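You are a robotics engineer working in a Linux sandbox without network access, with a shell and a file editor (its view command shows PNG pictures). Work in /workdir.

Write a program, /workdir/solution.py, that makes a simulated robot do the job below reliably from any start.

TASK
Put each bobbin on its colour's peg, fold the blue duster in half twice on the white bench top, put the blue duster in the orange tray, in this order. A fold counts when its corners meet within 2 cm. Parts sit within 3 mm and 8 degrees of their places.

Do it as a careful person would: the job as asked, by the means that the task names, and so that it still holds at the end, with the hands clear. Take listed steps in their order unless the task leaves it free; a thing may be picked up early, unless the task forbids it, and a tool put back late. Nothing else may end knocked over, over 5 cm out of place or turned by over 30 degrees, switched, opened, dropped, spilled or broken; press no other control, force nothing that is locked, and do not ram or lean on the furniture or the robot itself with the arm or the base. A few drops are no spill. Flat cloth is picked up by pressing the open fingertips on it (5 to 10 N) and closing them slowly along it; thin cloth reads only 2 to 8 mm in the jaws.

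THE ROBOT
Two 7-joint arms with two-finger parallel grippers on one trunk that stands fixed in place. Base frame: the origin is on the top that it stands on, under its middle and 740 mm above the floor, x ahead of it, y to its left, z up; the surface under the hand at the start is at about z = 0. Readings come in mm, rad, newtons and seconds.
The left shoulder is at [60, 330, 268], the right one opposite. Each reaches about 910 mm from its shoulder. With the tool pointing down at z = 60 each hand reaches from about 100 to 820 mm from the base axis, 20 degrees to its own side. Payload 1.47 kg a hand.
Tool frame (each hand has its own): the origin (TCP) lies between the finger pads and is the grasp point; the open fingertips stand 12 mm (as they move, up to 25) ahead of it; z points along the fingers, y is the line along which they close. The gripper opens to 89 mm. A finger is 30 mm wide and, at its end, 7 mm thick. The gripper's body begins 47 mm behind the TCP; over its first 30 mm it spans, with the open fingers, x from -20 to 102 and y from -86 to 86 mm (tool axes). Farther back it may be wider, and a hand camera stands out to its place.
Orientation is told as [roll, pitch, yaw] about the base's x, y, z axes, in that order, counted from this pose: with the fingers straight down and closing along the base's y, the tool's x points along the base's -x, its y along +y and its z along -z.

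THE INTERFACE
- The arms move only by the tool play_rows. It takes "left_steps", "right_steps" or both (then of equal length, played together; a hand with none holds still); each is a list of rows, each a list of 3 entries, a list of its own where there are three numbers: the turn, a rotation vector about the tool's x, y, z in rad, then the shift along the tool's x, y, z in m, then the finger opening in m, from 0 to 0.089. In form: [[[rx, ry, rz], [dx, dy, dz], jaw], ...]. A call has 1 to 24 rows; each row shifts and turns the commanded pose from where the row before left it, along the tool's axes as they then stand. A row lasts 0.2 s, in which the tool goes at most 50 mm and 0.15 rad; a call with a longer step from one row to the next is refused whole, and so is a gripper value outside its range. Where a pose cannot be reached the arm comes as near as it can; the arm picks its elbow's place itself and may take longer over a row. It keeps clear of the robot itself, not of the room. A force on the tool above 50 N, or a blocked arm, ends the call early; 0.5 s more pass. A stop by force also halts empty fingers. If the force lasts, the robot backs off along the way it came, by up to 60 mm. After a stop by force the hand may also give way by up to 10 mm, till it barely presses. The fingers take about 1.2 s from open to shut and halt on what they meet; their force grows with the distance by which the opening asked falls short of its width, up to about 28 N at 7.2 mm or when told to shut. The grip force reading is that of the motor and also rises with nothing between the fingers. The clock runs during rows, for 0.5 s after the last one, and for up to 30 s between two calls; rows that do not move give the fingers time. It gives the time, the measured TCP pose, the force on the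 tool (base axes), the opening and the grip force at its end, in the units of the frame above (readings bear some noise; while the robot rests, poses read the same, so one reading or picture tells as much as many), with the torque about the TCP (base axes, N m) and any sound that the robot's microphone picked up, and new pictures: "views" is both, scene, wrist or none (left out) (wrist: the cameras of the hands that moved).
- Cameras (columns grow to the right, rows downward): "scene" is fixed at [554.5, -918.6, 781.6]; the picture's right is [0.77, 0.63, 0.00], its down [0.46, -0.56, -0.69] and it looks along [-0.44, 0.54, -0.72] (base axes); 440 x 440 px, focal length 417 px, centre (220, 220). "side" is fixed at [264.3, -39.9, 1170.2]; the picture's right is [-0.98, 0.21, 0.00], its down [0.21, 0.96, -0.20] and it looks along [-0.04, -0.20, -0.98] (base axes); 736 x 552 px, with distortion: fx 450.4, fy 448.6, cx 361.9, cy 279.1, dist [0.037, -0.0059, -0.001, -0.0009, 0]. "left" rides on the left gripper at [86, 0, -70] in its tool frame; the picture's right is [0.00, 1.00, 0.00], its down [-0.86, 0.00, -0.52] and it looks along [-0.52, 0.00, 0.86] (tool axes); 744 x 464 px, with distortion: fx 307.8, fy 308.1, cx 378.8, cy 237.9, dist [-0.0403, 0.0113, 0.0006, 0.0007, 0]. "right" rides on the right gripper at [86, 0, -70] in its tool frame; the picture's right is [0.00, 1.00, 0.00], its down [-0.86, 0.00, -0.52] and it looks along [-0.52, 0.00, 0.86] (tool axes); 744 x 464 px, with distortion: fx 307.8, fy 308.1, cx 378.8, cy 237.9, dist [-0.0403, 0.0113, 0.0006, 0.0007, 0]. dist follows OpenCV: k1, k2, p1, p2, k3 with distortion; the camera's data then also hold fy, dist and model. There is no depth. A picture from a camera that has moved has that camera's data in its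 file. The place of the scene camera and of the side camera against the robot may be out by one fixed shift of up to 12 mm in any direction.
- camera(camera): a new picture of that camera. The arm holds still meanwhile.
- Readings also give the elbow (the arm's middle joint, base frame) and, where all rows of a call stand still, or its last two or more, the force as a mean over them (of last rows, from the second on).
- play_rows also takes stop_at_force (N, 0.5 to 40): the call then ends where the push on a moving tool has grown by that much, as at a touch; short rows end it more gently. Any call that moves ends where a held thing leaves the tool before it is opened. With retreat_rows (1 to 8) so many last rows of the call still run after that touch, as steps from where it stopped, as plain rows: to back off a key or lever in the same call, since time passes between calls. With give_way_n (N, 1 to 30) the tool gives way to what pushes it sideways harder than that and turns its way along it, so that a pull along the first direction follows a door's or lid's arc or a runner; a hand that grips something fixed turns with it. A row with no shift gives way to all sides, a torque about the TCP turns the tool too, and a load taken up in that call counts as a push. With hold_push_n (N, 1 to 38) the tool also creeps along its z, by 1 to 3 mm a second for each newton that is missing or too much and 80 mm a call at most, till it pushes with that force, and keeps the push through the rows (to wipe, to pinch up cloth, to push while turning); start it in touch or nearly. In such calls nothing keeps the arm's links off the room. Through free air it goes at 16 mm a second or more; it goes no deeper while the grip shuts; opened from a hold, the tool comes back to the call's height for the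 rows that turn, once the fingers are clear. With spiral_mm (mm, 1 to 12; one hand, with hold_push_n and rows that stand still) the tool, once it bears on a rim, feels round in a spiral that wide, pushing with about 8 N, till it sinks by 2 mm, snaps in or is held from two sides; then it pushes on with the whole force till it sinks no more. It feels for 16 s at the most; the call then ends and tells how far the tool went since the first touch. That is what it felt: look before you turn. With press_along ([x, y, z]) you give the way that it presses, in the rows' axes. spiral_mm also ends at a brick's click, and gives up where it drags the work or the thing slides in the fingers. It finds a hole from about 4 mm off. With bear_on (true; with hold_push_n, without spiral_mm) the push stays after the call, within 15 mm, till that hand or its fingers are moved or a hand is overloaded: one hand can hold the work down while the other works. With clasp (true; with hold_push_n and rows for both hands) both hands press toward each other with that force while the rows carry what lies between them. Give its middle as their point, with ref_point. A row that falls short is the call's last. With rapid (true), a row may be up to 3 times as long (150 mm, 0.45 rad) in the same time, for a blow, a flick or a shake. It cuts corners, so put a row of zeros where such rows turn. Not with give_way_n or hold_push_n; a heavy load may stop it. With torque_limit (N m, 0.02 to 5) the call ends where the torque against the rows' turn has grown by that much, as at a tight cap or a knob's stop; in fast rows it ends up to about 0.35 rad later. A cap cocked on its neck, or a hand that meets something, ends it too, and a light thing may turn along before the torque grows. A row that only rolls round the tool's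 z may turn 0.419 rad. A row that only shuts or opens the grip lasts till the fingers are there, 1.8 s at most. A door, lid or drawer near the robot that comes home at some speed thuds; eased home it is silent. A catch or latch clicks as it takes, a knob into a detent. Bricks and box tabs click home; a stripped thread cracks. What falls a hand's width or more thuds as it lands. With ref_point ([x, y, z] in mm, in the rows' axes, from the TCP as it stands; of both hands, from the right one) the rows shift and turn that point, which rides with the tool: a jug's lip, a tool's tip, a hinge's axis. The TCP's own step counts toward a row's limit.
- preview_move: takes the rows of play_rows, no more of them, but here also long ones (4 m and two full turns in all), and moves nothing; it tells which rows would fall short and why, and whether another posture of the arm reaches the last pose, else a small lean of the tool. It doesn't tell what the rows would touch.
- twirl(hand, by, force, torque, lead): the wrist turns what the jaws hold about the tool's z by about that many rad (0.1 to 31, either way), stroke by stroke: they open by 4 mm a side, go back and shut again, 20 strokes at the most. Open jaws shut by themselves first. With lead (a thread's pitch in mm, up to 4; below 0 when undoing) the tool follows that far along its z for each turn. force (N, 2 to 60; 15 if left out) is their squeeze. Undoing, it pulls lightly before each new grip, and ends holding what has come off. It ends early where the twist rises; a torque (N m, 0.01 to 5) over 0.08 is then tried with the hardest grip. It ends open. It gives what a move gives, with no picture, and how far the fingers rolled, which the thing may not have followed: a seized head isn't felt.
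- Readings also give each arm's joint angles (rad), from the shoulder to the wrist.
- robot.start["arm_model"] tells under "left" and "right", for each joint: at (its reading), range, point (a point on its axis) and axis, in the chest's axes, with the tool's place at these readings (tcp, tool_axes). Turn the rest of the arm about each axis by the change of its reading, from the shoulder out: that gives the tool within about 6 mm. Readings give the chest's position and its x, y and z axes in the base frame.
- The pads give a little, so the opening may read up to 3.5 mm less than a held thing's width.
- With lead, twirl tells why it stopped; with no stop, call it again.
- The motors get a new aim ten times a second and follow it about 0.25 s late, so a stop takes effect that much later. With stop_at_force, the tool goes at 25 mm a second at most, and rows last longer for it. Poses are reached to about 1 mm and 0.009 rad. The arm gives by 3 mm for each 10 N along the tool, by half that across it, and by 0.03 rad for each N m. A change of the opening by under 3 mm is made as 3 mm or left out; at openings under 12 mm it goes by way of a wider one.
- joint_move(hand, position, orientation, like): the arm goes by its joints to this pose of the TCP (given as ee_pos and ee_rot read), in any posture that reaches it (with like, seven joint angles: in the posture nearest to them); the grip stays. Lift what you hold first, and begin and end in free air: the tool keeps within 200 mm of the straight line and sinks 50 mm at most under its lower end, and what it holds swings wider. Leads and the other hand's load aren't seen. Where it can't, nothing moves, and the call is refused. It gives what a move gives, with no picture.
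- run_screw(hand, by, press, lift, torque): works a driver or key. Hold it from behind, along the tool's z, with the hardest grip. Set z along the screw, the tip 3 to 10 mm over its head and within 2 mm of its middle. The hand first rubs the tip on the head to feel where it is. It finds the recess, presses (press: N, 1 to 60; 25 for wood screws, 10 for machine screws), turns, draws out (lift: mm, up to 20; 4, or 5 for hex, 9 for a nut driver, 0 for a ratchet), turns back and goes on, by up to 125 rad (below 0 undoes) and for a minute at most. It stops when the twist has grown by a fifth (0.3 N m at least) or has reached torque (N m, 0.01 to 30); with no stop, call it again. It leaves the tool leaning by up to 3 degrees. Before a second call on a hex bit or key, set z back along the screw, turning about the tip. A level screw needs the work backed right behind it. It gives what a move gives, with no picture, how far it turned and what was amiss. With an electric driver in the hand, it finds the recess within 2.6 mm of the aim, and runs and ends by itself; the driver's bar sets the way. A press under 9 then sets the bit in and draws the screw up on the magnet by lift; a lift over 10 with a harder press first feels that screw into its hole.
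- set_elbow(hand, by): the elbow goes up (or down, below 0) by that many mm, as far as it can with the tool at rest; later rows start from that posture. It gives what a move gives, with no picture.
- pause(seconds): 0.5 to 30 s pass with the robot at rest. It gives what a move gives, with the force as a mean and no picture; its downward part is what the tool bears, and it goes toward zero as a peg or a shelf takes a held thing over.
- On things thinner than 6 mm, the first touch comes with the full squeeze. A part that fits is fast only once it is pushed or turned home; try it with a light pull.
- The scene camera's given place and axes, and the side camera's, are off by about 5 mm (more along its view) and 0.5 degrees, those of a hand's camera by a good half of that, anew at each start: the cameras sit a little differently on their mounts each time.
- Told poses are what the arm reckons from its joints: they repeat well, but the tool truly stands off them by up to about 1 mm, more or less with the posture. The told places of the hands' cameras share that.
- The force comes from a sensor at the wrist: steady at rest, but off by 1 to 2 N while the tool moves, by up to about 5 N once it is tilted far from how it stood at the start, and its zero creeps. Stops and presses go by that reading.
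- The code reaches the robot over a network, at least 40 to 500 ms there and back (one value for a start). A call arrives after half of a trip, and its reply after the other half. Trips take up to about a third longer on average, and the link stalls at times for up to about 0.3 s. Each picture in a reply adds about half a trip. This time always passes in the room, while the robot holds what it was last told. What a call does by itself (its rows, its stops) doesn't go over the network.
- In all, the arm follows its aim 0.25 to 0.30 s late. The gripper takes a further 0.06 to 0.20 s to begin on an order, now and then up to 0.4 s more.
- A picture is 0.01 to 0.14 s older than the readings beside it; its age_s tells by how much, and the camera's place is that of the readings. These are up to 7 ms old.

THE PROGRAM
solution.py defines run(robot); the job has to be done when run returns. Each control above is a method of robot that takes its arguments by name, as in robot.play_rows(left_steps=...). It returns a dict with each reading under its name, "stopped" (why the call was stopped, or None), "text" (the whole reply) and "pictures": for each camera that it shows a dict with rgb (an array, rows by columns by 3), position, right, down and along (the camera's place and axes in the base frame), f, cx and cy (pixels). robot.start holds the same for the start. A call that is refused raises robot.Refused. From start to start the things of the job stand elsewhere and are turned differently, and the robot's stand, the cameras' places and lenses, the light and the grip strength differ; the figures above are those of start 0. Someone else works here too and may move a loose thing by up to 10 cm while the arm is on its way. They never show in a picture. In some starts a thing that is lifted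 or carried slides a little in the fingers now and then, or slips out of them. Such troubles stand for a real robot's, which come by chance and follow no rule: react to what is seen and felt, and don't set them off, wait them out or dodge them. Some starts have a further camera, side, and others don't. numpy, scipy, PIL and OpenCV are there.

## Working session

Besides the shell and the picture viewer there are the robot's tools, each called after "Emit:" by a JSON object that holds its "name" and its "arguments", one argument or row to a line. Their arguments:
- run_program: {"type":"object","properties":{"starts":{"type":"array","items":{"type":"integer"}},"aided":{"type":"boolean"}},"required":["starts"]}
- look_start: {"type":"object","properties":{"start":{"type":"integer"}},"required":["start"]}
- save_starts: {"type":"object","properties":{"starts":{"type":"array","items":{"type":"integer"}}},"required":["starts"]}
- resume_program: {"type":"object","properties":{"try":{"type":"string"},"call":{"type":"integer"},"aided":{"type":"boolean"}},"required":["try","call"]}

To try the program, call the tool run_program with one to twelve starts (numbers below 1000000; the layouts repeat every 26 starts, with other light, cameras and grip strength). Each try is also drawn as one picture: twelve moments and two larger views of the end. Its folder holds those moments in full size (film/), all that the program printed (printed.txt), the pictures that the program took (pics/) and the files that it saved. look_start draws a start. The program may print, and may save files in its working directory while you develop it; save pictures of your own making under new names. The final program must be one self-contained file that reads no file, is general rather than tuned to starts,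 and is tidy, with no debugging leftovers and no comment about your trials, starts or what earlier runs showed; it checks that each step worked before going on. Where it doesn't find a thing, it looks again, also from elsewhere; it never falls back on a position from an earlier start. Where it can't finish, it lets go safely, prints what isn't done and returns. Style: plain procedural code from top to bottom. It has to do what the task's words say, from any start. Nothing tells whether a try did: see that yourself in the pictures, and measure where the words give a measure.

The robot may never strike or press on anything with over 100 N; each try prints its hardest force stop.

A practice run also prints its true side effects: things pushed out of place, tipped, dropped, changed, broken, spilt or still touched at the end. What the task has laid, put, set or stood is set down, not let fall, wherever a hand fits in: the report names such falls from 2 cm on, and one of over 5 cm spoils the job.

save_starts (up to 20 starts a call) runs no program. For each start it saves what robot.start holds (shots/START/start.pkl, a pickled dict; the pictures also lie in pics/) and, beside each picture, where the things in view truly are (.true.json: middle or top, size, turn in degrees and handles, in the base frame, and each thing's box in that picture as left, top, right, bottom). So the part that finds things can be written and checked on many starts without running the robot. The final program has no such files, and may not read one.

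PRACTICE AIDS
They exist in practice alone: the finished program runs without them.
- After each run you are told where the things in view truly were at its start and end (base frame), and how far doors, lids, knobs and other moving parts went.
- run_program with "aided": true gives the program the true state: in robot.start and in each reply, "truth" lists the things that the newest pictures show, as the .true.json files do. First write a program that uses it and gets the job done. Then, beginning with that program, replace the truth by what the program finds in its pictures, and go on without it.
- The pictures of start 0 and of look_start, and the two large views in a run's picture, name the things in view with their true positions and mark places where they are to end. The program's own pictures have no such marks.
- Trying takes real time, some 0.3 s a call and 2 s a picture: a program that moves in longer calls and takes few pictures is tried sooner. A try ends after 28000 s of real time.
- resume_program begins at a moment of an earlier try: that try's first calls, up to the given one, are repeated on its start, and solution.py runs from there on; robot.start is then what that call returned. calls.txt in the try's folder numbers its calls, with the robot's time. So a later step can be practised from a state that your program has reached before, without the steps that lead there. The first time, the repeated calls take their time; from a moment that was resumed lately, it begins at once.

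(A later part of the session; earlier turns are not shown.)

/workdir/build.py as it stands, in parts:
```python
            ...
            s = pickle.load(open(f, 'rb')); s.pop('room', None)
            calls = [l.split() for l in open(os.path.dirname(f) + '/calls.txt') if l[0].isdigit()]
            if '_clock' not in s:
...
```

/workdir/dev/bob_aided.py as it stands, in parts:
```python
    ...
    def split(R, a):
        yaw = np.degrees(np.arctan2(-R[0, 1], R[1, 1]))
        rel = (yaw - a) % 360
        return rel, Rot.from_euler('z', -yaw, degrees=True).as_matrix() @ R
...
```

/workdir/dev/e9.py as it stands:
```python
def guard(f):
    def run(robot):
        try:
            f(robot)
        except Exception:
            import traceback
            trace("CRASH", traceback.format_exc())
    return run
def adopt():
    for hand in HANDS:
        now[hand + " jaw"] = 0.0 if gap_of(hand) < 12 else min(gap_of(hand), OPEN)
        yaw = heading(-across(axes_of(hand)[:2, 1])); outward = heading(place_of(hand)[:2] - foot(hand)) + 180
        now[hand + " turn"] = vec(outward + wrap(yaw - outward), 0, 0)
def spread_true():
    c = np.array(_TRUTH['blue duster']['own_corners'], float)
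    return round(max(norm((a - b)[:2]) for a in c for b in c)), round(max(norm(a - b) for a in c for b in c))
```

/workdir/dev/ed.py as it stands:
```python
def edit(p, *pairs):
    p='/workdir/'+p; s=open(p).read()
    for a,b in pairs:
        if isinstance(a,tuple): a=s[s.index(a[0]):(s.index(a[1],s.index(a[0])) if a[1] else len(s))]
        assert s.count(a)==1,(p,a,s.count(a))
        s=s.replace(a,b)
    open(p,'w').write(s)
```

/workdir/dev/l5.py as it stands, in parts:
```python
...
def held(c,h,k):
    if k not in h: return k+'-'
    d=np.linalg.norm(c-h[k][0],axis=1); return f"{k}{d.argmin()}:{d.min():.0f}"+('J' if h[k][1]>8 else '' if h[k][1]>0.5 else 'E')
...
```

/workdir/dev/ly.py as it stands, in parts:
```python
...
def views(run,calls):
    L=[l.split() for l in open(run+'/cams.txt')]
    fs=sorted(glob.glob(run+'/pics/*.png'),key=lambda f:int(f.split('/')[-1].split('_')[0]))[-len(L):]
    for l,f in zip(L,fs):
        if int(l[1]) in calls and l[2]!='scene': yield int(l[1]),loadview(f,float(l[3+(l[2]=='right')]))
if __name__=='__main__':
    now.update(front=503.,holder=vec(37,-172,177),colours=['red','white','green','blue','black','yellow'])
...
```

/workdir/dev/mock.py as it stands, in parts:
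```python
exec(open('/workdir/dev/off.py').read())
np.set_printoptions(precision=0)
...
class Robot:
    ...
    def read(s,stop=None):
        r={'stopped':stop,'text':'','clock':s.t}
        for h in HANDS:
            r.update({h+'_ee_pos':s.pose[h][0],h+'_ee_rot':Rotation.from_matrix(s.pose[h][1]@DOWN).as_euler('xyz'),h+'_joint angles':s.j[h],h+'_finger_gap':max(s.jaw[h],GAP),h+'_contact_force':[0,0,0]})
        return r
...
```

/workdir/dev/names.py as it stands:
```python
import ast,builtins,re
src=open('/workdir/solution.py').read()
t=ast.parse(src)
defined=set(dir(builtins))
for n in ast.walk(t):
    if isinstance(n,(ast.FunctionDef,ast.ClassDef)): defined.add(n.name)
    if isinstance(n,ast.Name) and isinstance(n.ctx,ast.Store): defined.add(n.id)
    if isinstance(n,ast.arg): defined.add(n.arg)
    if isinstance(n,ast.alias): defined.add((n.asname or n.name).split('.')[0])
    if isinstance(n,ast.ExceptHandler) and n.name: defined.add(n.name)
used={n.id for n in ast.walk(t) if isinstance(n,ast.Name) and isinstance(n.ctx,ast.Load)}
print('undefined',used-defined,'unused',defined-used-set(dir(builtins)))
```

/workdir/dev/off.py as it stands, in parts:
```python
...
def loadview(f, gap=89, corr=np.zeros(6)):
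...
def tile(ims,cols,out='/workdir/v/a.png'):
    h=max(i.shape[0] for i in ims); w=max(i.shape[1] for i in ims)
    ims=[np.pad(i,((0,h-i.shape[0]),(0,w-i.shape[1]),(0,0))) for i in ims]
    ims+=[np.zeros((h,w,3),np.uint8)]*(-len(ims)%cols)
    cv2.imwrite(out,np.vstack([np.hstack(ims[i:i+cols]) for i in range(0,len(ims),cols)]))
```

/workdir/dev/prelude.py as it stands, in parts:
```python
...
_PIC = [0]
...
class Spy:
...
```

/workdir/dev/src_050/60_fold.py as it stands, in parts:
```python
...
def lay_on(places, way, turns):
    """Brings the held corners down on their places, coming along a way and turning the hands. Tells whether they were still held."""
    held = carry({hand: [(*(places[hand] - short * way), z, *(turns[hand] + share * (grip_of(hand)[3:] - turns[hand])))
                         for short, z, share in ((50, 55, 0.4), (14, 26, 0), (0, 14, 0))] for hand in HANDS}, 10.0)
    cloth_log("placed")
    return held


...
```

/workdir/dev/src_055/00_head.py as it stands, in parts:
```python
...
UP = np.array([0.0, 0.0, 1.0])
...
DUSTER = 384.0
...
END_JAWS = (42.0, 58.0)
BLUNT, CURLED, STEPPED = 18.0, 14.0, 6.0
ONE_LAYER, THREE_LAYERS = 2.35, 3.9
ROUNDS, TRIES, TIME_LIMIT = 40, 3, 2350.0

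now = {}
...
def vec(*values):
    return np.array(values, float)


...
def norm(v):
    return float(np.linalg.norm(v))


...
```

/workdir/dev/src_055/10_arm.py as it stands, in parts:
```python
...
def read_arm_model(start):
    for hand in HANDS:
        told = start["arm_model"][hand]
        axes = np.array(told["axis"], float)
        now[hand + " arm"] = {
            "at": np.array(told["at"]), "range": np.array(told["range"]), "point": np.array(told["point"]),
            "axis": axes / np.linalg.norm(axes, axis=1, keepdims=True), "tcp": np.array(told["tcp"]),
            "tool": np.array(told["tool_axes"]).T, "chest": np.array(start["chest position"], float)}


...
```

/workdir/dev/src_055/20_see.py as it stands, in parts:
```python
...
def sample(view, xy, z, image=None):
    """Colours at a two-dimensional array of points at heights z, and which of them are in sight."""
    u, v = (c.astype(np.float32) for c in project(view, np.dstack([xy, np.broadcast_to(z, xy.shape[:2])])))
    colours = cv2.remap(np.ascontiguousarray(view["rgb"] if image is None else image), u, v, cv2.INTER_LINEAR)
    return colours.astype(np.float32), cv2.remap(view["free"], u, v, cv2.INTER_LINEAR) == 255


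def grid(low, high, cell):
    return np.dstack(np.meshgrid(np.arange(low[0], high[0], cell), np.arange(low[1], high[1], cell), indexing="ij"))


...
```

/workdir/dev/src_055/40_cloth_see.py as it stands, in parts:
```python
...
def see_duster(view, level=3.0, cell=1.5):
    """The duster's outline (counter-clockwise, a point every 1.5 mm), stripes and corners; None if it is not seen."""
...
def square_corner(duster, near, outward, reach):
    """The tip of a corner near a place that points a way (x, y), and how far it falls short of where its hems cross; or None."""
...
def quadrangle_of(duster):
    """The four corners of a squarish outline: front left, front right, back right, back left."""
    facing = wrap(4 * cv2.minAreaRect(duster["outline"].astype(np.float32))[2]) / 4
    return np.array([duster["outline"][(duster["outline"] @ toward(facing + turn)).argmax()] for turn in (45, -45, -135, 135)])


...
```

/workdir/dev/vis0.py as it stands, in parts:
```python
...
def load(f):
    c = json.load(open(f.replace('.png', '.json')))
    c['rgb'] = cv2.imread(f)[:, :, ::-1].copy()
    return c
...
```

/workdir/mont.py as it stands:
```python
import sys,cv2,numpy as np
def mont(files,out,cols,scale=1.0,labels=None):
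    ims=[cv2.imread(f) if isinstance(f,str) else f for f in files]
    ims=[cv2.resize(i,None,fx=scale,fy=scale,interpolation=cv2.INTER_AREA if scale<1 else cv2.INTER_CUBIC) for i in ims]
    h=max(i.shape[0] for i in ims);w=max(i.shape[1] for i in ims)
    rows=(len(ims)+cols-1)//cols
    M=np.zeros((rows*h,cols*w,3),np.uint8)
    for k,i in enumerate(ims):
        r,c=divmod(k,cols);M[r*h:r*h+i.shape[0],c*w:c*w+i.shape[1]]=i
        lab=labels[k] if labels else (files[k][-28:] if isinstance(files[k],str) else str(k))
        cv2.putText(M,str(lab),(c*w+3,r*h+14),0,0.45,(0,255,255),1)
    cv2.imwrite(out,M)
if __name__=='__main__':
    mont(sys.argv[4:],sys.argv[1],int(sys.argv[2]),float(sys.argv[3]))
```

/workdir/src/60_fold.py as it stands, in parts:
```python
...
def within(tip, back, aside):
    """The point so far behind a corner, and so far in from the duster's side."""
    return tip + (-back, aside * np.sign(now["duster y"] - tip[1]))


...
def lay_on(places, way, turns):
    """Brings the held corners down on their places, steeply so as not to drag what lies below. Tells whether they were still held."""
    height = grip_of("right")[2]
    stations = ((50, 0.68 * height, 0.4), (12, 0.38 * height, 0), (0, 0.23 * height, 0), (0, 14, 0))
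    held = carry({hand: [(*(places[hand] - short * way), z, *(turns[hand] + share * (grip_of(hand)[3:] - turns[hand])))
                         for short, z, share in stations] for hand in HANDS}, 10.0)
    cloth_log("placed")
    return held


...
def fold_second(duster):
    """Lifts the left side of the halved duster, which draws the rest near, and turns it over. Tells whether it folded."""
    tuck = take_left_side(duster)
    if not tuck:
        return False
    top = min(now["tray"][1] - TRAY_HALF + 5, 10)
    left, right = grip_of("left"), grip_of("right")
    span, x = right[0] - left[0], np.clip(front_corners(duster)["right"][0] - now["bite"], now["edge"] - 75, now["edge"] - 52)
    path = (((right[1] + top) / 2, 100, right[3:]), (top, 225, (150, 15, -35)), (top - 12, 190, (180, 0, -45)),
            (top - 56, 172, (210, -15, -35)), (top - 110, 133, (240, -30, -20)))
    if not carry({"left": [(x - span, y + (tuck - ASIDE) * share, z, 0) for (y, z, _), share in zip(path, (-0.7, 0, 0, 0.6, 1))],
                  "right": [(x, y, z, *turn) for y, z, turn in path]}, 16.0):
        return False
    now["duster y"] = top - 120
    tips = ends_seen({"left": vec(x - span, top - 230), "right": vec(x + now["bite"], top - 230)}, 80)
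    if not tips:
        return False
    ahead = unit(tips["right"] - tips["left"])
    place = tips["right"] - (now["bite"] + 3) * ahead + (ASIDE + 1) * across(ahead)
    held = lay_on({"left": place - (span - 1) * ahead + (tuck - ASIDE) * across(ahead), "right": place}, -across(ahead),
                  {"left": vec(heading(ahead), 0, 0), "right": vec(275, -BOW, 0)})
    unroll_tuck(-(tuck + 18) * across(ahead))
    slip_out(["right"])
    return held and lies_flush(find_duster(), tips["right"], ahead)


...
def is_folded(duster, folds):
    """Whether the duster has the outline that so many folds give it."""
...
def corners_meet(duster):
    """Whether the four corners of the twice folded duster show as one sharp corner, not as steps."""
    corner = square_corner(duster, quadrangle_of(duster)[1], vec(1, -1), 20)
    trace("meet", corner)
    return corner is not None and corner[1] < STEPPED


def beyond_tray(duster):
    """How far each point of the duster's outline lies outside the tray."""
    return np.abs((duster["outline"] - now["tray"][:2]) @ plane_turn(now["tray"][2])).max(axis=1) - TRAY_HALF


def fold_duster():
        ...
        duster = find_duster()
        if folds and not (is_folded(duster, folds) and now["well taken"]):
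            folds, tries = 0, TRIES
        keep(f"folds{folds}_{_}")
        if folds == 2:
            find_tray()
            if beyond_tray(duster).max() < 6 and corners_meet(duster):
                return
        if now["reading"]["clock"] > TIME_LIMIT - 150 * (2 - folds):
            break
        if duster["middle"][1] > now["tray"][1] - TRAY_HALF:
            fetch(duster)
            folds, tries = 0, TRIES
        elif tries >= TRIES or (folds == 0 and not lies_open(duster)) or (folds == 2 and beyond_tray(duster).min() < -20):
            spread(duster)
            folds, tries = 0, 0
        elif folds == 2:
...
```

```bash
cd /workdir && ls runs/055_start186 && ls runs/055_start186/pics | tail -4 && cat > dev/u1.py <<'E'
exec(open('/workdir/dev/off.py').read())
def trace(*a): T.append(a)
H={182:(61,-539,91,452),185:(25,-517,52,452),186:(160,-516,-129,503),188:(65,-575,-80,503),191:(64,-642,82,452),193:(225,-561,-120,503),195:(93,-564,70,503),197:(37,-172,177,503),199:(167,-542,75,503),202:(53,-534,19,452),204:(85,-573,-124,503),206:(188,-115,-6,503)}
def setup(st):
    now.update(front=float(H[st][3]),holder=vec(*H[st][:3]),colours=['red','white','green','blue','black','yellow'])
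def pics(st):
    run=f'/workdir/runs/055_start{st}'
    fs=sorted(glob.glob(run+'/pics/*.png'),key=lambda f:int(f.split('/')[-1].split('_')[0]))
    cams=[l.split() for l in open(run+'/calls.txt') if l[0].isdigit() and l.split()[3]=='camera']
    return list(zip(cams,fs[-len(cams):]))
if __name__=='__main__':
  out={}
  for st in map(int,sys.argv[1:]):
    setup(st); line=[]; ims=[]
    for c,f in pics(st):
        j=json.load(open(f.replace('.png','.json')))
        if float(c[1])<150 or j['position'][2]<340: continue
        T=[]; v=loadview(f)
        if abs(v['tcp'][2]-350)>4 and abs(v['tcp'][2]-290)>4: continue
        if 'left' in f and abs(v['tcp'][1]-{452:125}.get(H[st][3],0))<0: continue
        d=see_duster(v)
        if not d: continue
        a=d['area']/DUSTER**2; now['duster y']=d['middle'][1]
        tag='F2' if is_folded(d,2) else 'F1' if is_folded(d,1) else ''
        if 'left' in f and not tag: continue
        if 'left' in f and d['hidden'].mean()>0.03: continue
        line.append(f"{float(c[1]):.0f}{'L' if 'left' in f else ''}:{a:.2f}{tag}"); out.setdefault(st,[]).append((float(c[1]),f,a,tag))
    print(st,' '.join(line),flush=True)
  pickle.dump(out,open(f'/tmp/u1_{sys.argv[1]}.pkl','wb'))
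E
(python3 dev/u1.py 186 191 195 199 206 182 > /tmp/a.txt 2>&1 & python3 dev/u1.py 185 188 193 197 202 204 > /tmp/b.txt 2>&1; wait); cat /tmp/a.txt /tmp/b.txt
```

```text
calls.txt
film
film.png
pics
printed.txt
solution.py
987_left.json
987_left.png
994_right.json
994_right.png
186 205:0.27 296:0.55 354:0.78 355:0.78 358:0.72 362:0.77 364:0.76 366:0.78 472:0.54F1 562:0.27F2 573:0.27F2 659L:0.27F2 665L:0.27F2 708:0.21 931:0.41 962:0.43 993:0.41 1048:0.29 1050:0.30 1052:0.29 1055:0.29 1058:0.29 1063:0.30 1144:0.30 1200:0.73 1201:0.74 1204:0.72 1208:0.74 1210:0.70 1214:0.74 1294:0.38 1355:0.35 1356:0.35 1360:0.33 1363:0.35 1365:0.32 1368:0.34 1456:0.45 1507:0.70 1509:0.70 1512:0.69 1515:0.71 1518:0.67 1521:0.70 1628:0.57 1710:0.52 1802:0.53F1 2024:0.40 2077:0.78 2078:0.78 2080:0.74 2084:0.78 2086:0.75 2090:0.78
191 250:0.28 339:0.42 397:0.65 398:0.65 401:0.64 404:0.61 407:0.57 411:0.64 500:0.59 560:0.80 562:0.80 564:0.79 568:0.78 570:0.68 573:0.80 657:0.77 773:0.75 892:0.76 991:0.29 1046:0.78 1049:0.78 1052:0.77 1055:0.77 1058:0.60 1061:0.78 1190:0.52 1305:0.56 1388:0.56 1531:0.50 1586:0.81 1588:0.82 1591:0.80 1594:0.79 1597:0.66 1600:0.82 1718:0.55 1861:0.48 1914:0.78 1916:0.78 1919:0.76 1922:0.76 1924:0.61 1928:0.78 2016:0.51 2269:0.37 2327:0.63 2329:0.63 2332:0.61 2336:0.61 2338:0.57 2342:0.63
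195 200:0.25 264:0.49 347:0.54 399:0.84 401:0.84 404:0.83 407:0.83 409:0.76 413:0.84 509:0.53F1 592:0.26F2 604:0.26F2 609L:0.25F2 709L:0.26F2 714L:0.26F2 755:0.16 839:0.67 865:0.69 914:0.79 916:0.79 919:0.78 922:0.77 925:0.68 929:0.79 1042:0.53F1 1129:0.27F2 1141:0.27F2 1147L:0.26F2 1227L:0.26F2 1234L:0.26F2 1275:0.16 1510:0.33 1536:0.35 1594:0.35 1596:0.35 1598:0.33 1600:0.32 1603:0.31 1608:0.35 1689:0.38 1746:0.70 1748:0.70 1750:0.69 1754:0.67 1756:0.63 1760:0.70 1900:0.52F1 1986:0.53F1 2071:0.27F2 2084:0.27F2 2089L:0.26F2 2168L:0.27F2 2175L:0.27F2 2217:0.19
199 202:0.27 423:0.46 475:0.75 476:0.76 479:0.75 482:0.75 484:0.70 487:0.76 604:0.54 682:0.53F1 766:0.27F2 779:0.27F2 783L:0.28F2 867L:0.28F2 873L:0.28F2 911:0.15 1034:0.56 1083:0.77 1084:0.77 1087:0.75 1090:0.76 1092:0.71 1095:0.78 1202:0.53F1 1288:0.27F2 1298:0.27F2 1303L:0.27F2 1377:0.27F2 1381L:0.27F2 1464L:0.28F2 1470L:0.28F2 1509:0.18 1740:0.40 1790:0.52 1791:0.52 1794:0.48 1797:0.49 1799:0.47 1803:0.52 1885:0.29 1941:0.68 1942:0.68 1944:0.65 1947:0.65 1950:0.60 1952:0.68 2076:0.52
206 177:0.26 259:0.31 283:0.32 334:0.41 336:0.41 341:0.17 344:0.34 346:0.40 347:0.41 424:0.29 473:0.72 475:0.72 480:0.28 482:0.70 485:0.72 487:0.72 611:0.46 725:0.48F1 803:0.53F1 882:0.25F2 892:0.25F2 978L:0.26F2 982L:0.26F2 1020:0.16 1072:0.12 1077:0.18 1183:0.22 1282:0.30 1304:0.31 1332:0.31 1381:0.77 1382:0.78 1386:0.28 1389:0.76 1392:0.77 1393:0.78 1483:0.54 1586:0.57 1662:0.53F1 1744:0.27F2 1754:0.27F2 1850L:0.27F2 1853L:0.27F2 1892:0.20 2020:0.43 2080:0.73 2081:0.73 2085:0.18 2088:0.71 2090:0.73 2091:0.73
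182 237:0.31 328:0.48 356:0.49 385:0.49 430:0.49 517:0.60 572:0.84 573:0.85 576:0.84 580:0.85 583:0.71 586:0.85 729:0.50 812:0.53F1 920:0.26F2 933:0.26F2 939L:0.25F2 1022L:0.25F2 1028L:0.25F2 1072:0.14 1259:0.45 1314:0.74 1316:0.74 1318:0.73 1321:0.73 1324:0.58 1328:0.74 1456:0.56 1540:0.53F1 1626:0.27F2 1637:0.27F2 1642L:0.26F2 1746L:0.25F2 1752L:0.25F2
185 242:0.26 337:0.38 370:0.40 398:0.40 457:0.35 600:0.60 654:0.79 655:0.79 659:0.76 662:0.76 665:0.67 669:0.79 787:0.57 891:0.52F1 981:0.26F2 994:0.26F2 999L:0.27F2 1086L:0.27F2 1091L:0.27F2
188 231:0.22 436:0.46 492:0.69 493:0.69 496:0.68 500:0.67 504:0.65 507:0.69 594:0.53 654:0.82 656:0.82 658:0.81 661:0.81 664:0.70 669:0.82 777:0.52F1 868:0.27F2 879:0.27F2 884L:0.26F2 968L:0.27F2 974L:0.27F2
193 217:0.27 300:0.40 356:0.49 357:0.50 360:0.48 363:0.50 366:0.48 368:0.50 449:0.69 505:0.77 506:0.77 509:0.70 512:0.76 515:0.76 517:0.77 600:0.52F1 689:0.26F2 699:0.27F2 798L:0.26F2 804L:0.26F2 845:0.19 1080:0.36 1109:0.37 1162:0.47 1163:0.47 1166:0.47 1170:0.46 1172:0.44 1175:0.48 1262:0.52 1318:0.78 1320:0.78 1322:0.76 1325:0.78 1328:0.75 1331:0.78 1447:0.51F1 1532:0.26F2 1544:0.26F2 1644L:0.25F2 1650L:0.25F2
197 259:0.23 344:0.38 396:0.66 477:0.43 697:0.28 722:0.29 771:0.26 773:0.26 776:0.26 779:0.22 781:0.21 784:0.25 963:0.61 1016:0.76 1017:0.76 1020:0.59 1023:0.72 1026:0.74 1029:0.76 1130:0.53 1252:0.56 1362:0.52F1 1444:0.25F2 1456:0.25F2 1514:0.25F2 1579:0.25F2 1674L:0.28F2 1678L:0.28F2
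202 232:0.27 313:0.50 371:0.84 372:0.85 375:0.83 378:0.85 382:0.72 385:0.85 501:0.53F1 584:0.27F2 595:0.27F2 601L:0.26F2 682L:0.28F2 687L:0.28F2 732:0.16 816:0.65 846:0.69 876:0.71 934:0.72 936:0.73 938:0.69 940:0.70 942:0.64 945:0.72 1055:0.53F1 1136:0.53F1 1217:0.27F2 1228:0.27F2 1234L:0.27F2 1312L:0.28F2 1318L:0.28F2
204 248:0.26 334:0.44 385:0.71 386:0.71 388:0.70 391:0.70 394:0.66 397:0.71 527:0.55 639:0.51F1 722:0.25F2 731:0.25F2 736L:0.24F2 833L:0.25F2 839L:0.25F2
```

```bash
cd /workdir && cat > dev/u2.py <<'E'
exec(open('/workdir/dev/u1.py').read().split("if __name__=='__main__':\n  out")[0])
out={**pickle.load(open('/tmp/u1_186.pkl','rb')),**pickle.load(open('/tmp/u1_185.pkl','rb'))}
ims=[]
for st in sorted(out):
    setup(st); L=out[st]
    for i,(t,f,a,tag) in enumerate(L):
        if tag=='F2' and 'left' in f and i and 'left' in L[i-1][1] and t-L[i-1][0]<9:
            k=max(j for j in range(i) if L[j][3]=='F1')+2
            for name,(tt,ff,*_) in (('B',L[k]),('T',L[i-1])):
                T=[]; v=loadview(ff); d=see_duster(v); q=quadrangle_of(d); now['duster y']=d['middle'][1]
                sc=square_corner(d,q[1],vec(1,-1),20)
                lo=q[1]-(95,25); xy=grid(lo,lo+(120,120)-np.array(0.01),0.55); c,seen=sample(v,xy,3.0)
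                im=np.ascontiguousarray(np.clip(255*(c[...,::-1]/255/np.percentile(c[:150,80:]/255,97)*0.85)**1.0,0,255).astype(np.uint8))
                cv2.putText(im,f'{st} {name}{tt:.0f} {sc[1]:.1f}' if sc else 'none',(2,14),0,0.5,(0,255,255),1); ims.append(im)
                if name=='B': print(st,'bench sides',(np.linalg.norm(q-np.roll(q,-1,0),axis=1)-192).round(),round(sc[1],1),end=' ')
                else: print('tray',(np.linalg.norm(q-np.roll(q,-1,0),axis=1)-192).round(),round(sc[1],1), 'END' if i==len(L)-1 else '')
tile(ims,8)
E
python3 dev/u2.py
```

```text
182 bench sides [  0.  -2. -14.   8.] 0.4 tray [-10.  -4.  -9. -10.] 9.6 
182 bench sides [-2. -3. -4. 15.] 3.7 tray [ -3. -14.   2.   3.] 5.6 END
185 bench sides [-3. -6.  7.  3.] 2.4 tray [ 7. -9. 12.  3.] 4.4 END
186 bench sides [-2. -3. -5. 14.] 6.4 tray [  2.  -3. -10.   5.] 6.6 
188 bench sides [-0.  6. -9. 11.] 3.1 tray [  3. -15.  10.   8.] 3.4 END
193 bench sides [ -0.   2. -17.   8.] 3.5 tray [  1. -16. -14.   7.] 7.3 
193 bench sides [-5. -7. -0.  6.] 5.5 tray [-5. -6. -2. -3.] 4.8 END
195 bench sides [-1. -2. -7. 12.] 5.6 tray [ 0. -6. -2. -3.] 6.7 
195 bench sides [-2.  3. -2. 12.] 5.5 tray [-1. -8. -1. -2.] 7.9 
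195 bench sides [  3.  -3. -12.  10.] 6.4 tray [ -8.  -0. -17.   5.] 6.3 
197 bench sides [  1. -17.   0.   4.] 6.7 tray [ 9. -5.  9.  5.] 4.2 END
199 bench sides [ 4.  1.  3. 13.] 2.8 tray [ 6.  7.  6. 10.] 6.7 
199 bench sides [ 1. -7. -8. 13.] 6.3 tray [ 11. -15.  -0.  10.] 9.7 
202 bench sides [-5.  5.  2. 10.] 7.5 tray [-3. -3.  4.  5.] 6.3 
202 bench sides [ 2. -5.  6.  6.] 4.5 tray [ 6. -3. 11.  4.] 5.8 END
204 bench sides [-11.   3. -13.   6.] 4.3 tray [ -4. -10.  -4.  -2.] 4.5 END
206 bench sides [ -8. -12.   4.   9.] 3.6 tray [  4. -18.  -4.   6.] 10.4 
206 bench sides [ 4. -9.  1. 11.] 1.6 tray [-7. -2.  3.  6.] 11.0 
```

View /workdir/v/a.png

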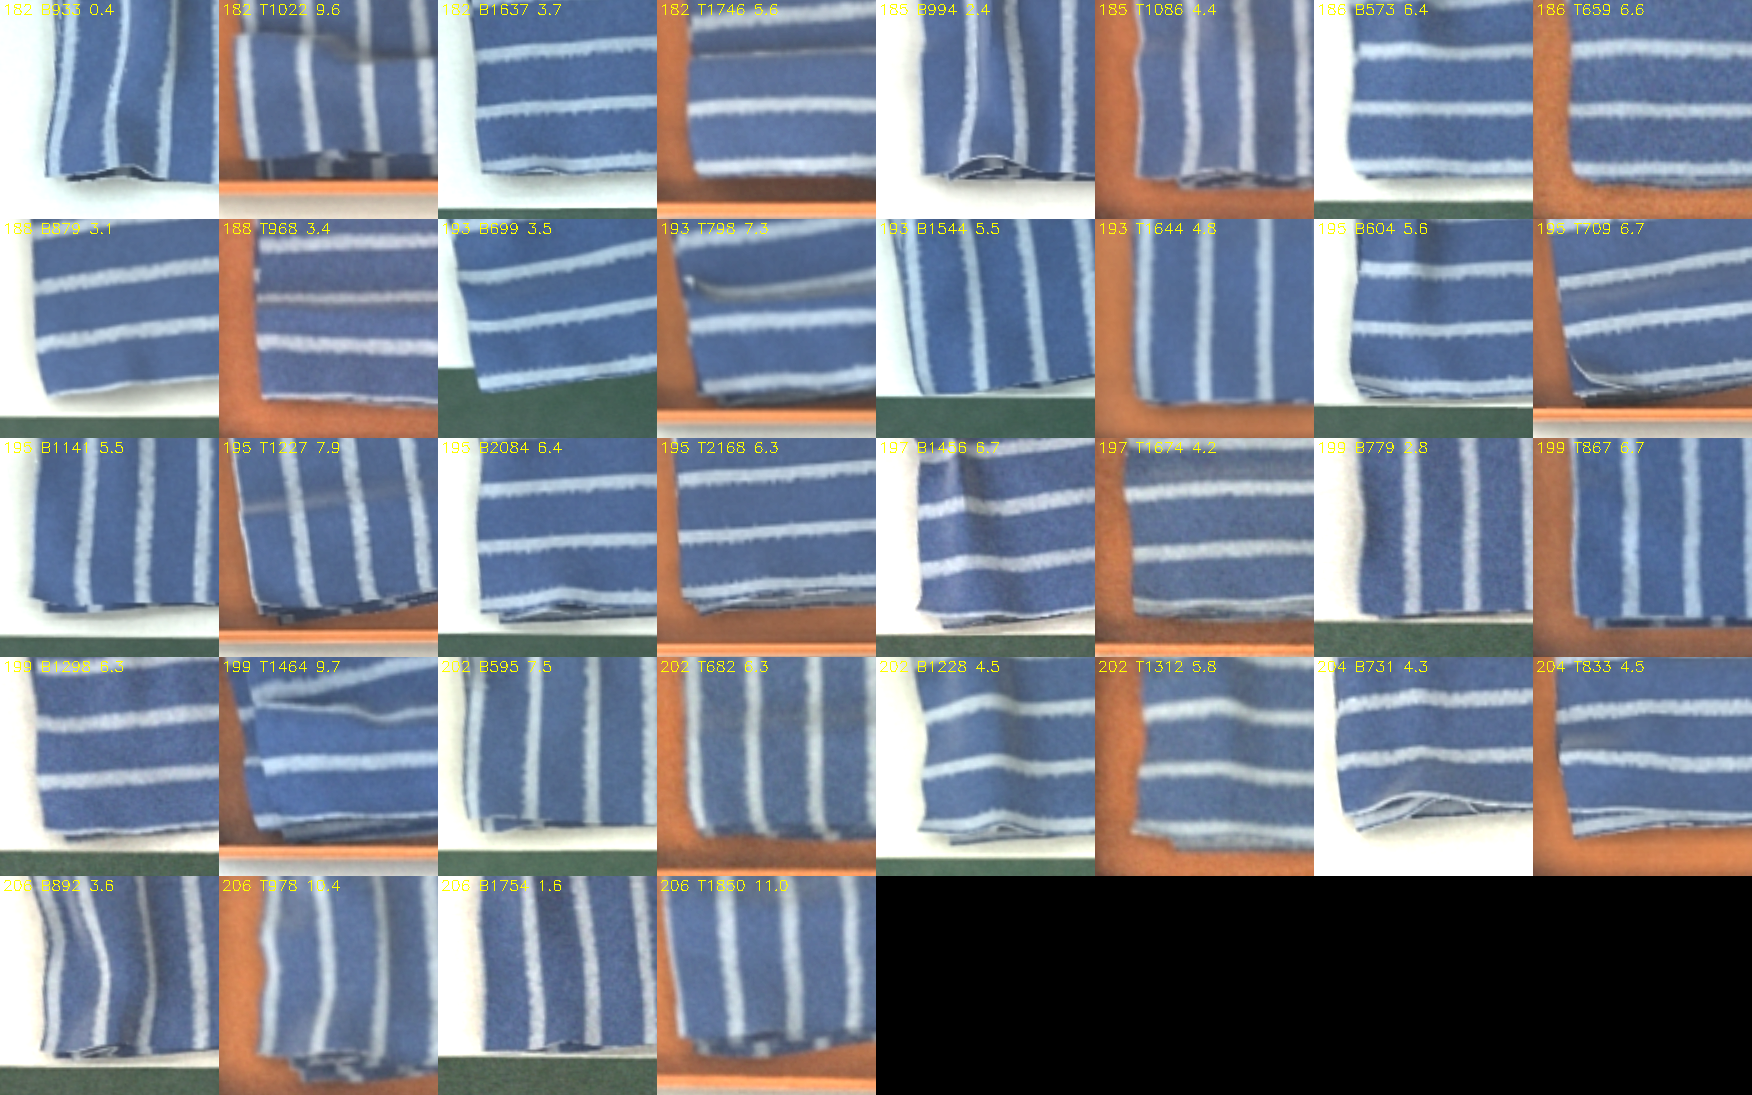

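```bash
cd /workdir && cat > /tmp/ed2.py <<'E'
exec(open('dev/ed.py').read())
edit('src/60_fold.py',
 ('''steeply so as not to drag what lies below. Tells whether they were still held."""''','''coming along a way and turning the hands. Tells whether they were still held."""'''),
 ('((50, 0.68 * height, 0.4), (12, 0.38 * height, 0), (0, 0.23 * height, 0), (0, 14, 0))','((50, 0.6 * height, 0.4), (13, 0.3 * height, 0), (0, 14, 0))'),
 ('(top - 12, 190, (180, 0, -45))','(top - 12, 171, (180, 0, -45))'),
 ('(top - 56, 172, (210, -15, -35)), (top - 110, 133, (240, -30, -20))','(top - 56, 149, (210, -15, -35)), (top - 110, 111, (240, -30, -20))'),
 ('(now["bite"] + 3) * ahead','(now["bite"] + 1) * ahead'),
 (('''    """Whether the four corners of the twice''','''def beyond_tray'''),'''    """Whether the four corners of the twice folded duster show as one, not as steps, and lie half a side from the fold."""
    front_left, front_right, _, _ = quadrangle_of(duster)
    corner = square_corner(duster, front_right, vec(1, -1), 20)
    trace("meet", corner, norm(front_left - front_right) - DUSTER / 2)
    return corner is not None and corner[1] < STEPPED and abs(norm(front_left - front_right) - DUSTER / 2) < 8


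'''),
 ('> TIME_LIMIT - 150 * (2 - folds):','> TIME_LIMIT and not folds:'))
edit('src/00_head.py',('18.0, 14.0, 6.0','18.0, 14.0, 9.0'),('40, 3, 2350.0','60, 3, 5000.0'))
E
python3 /tmp/ed2.py && python3 dev/mock.py 0 24 | grep -c "fold. True" && python3 build.py final && python3 dev/names.py && cp solution.py dev/final_a.py && cat > dev/e11.py <<'E'
BUDGET = 2200
class TimeUp(Exception): pass
_note = Spy.note
def note(self, r):
    _note(self, r)
    if _time.time() - _T0 > BUDGET: raise TimeUp()
Spy.note = note
_is_folded = is_folded
def is_folded(duster, folds):
    ok = _is_folded(duster, folds)
    if _TRUTH: trace("VERDICT", folds, ok, "pic", _PIC[0], "tray" if beyond_tray(duster).max() < 20 else "bench", spread_true())
    return ok
_run = run
@guard
def run(robot):
    try:
        _run(robot)
        if _TRUTH: trace("END", spread_true())
    except TimeUp:
        print("Cut short by the practice time budget.")
        trace("TIME UP")
        raise SystemExit
E
sed -i '/raise SystemExit/d' dev/e11.py; python3 build.py dev/e9.py dev/e11.py
```

```text
4
1843 lines
undefined set() unused {'_', 'run'}
1990 lines
```

```bash
cd /workdir && sed -i 's/^BUDGET = 2200/BUDGET = 2350/' dev/e11.py && python3 build.py dev/e9.py dev/e11.py
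```

```text
1990 lines
```

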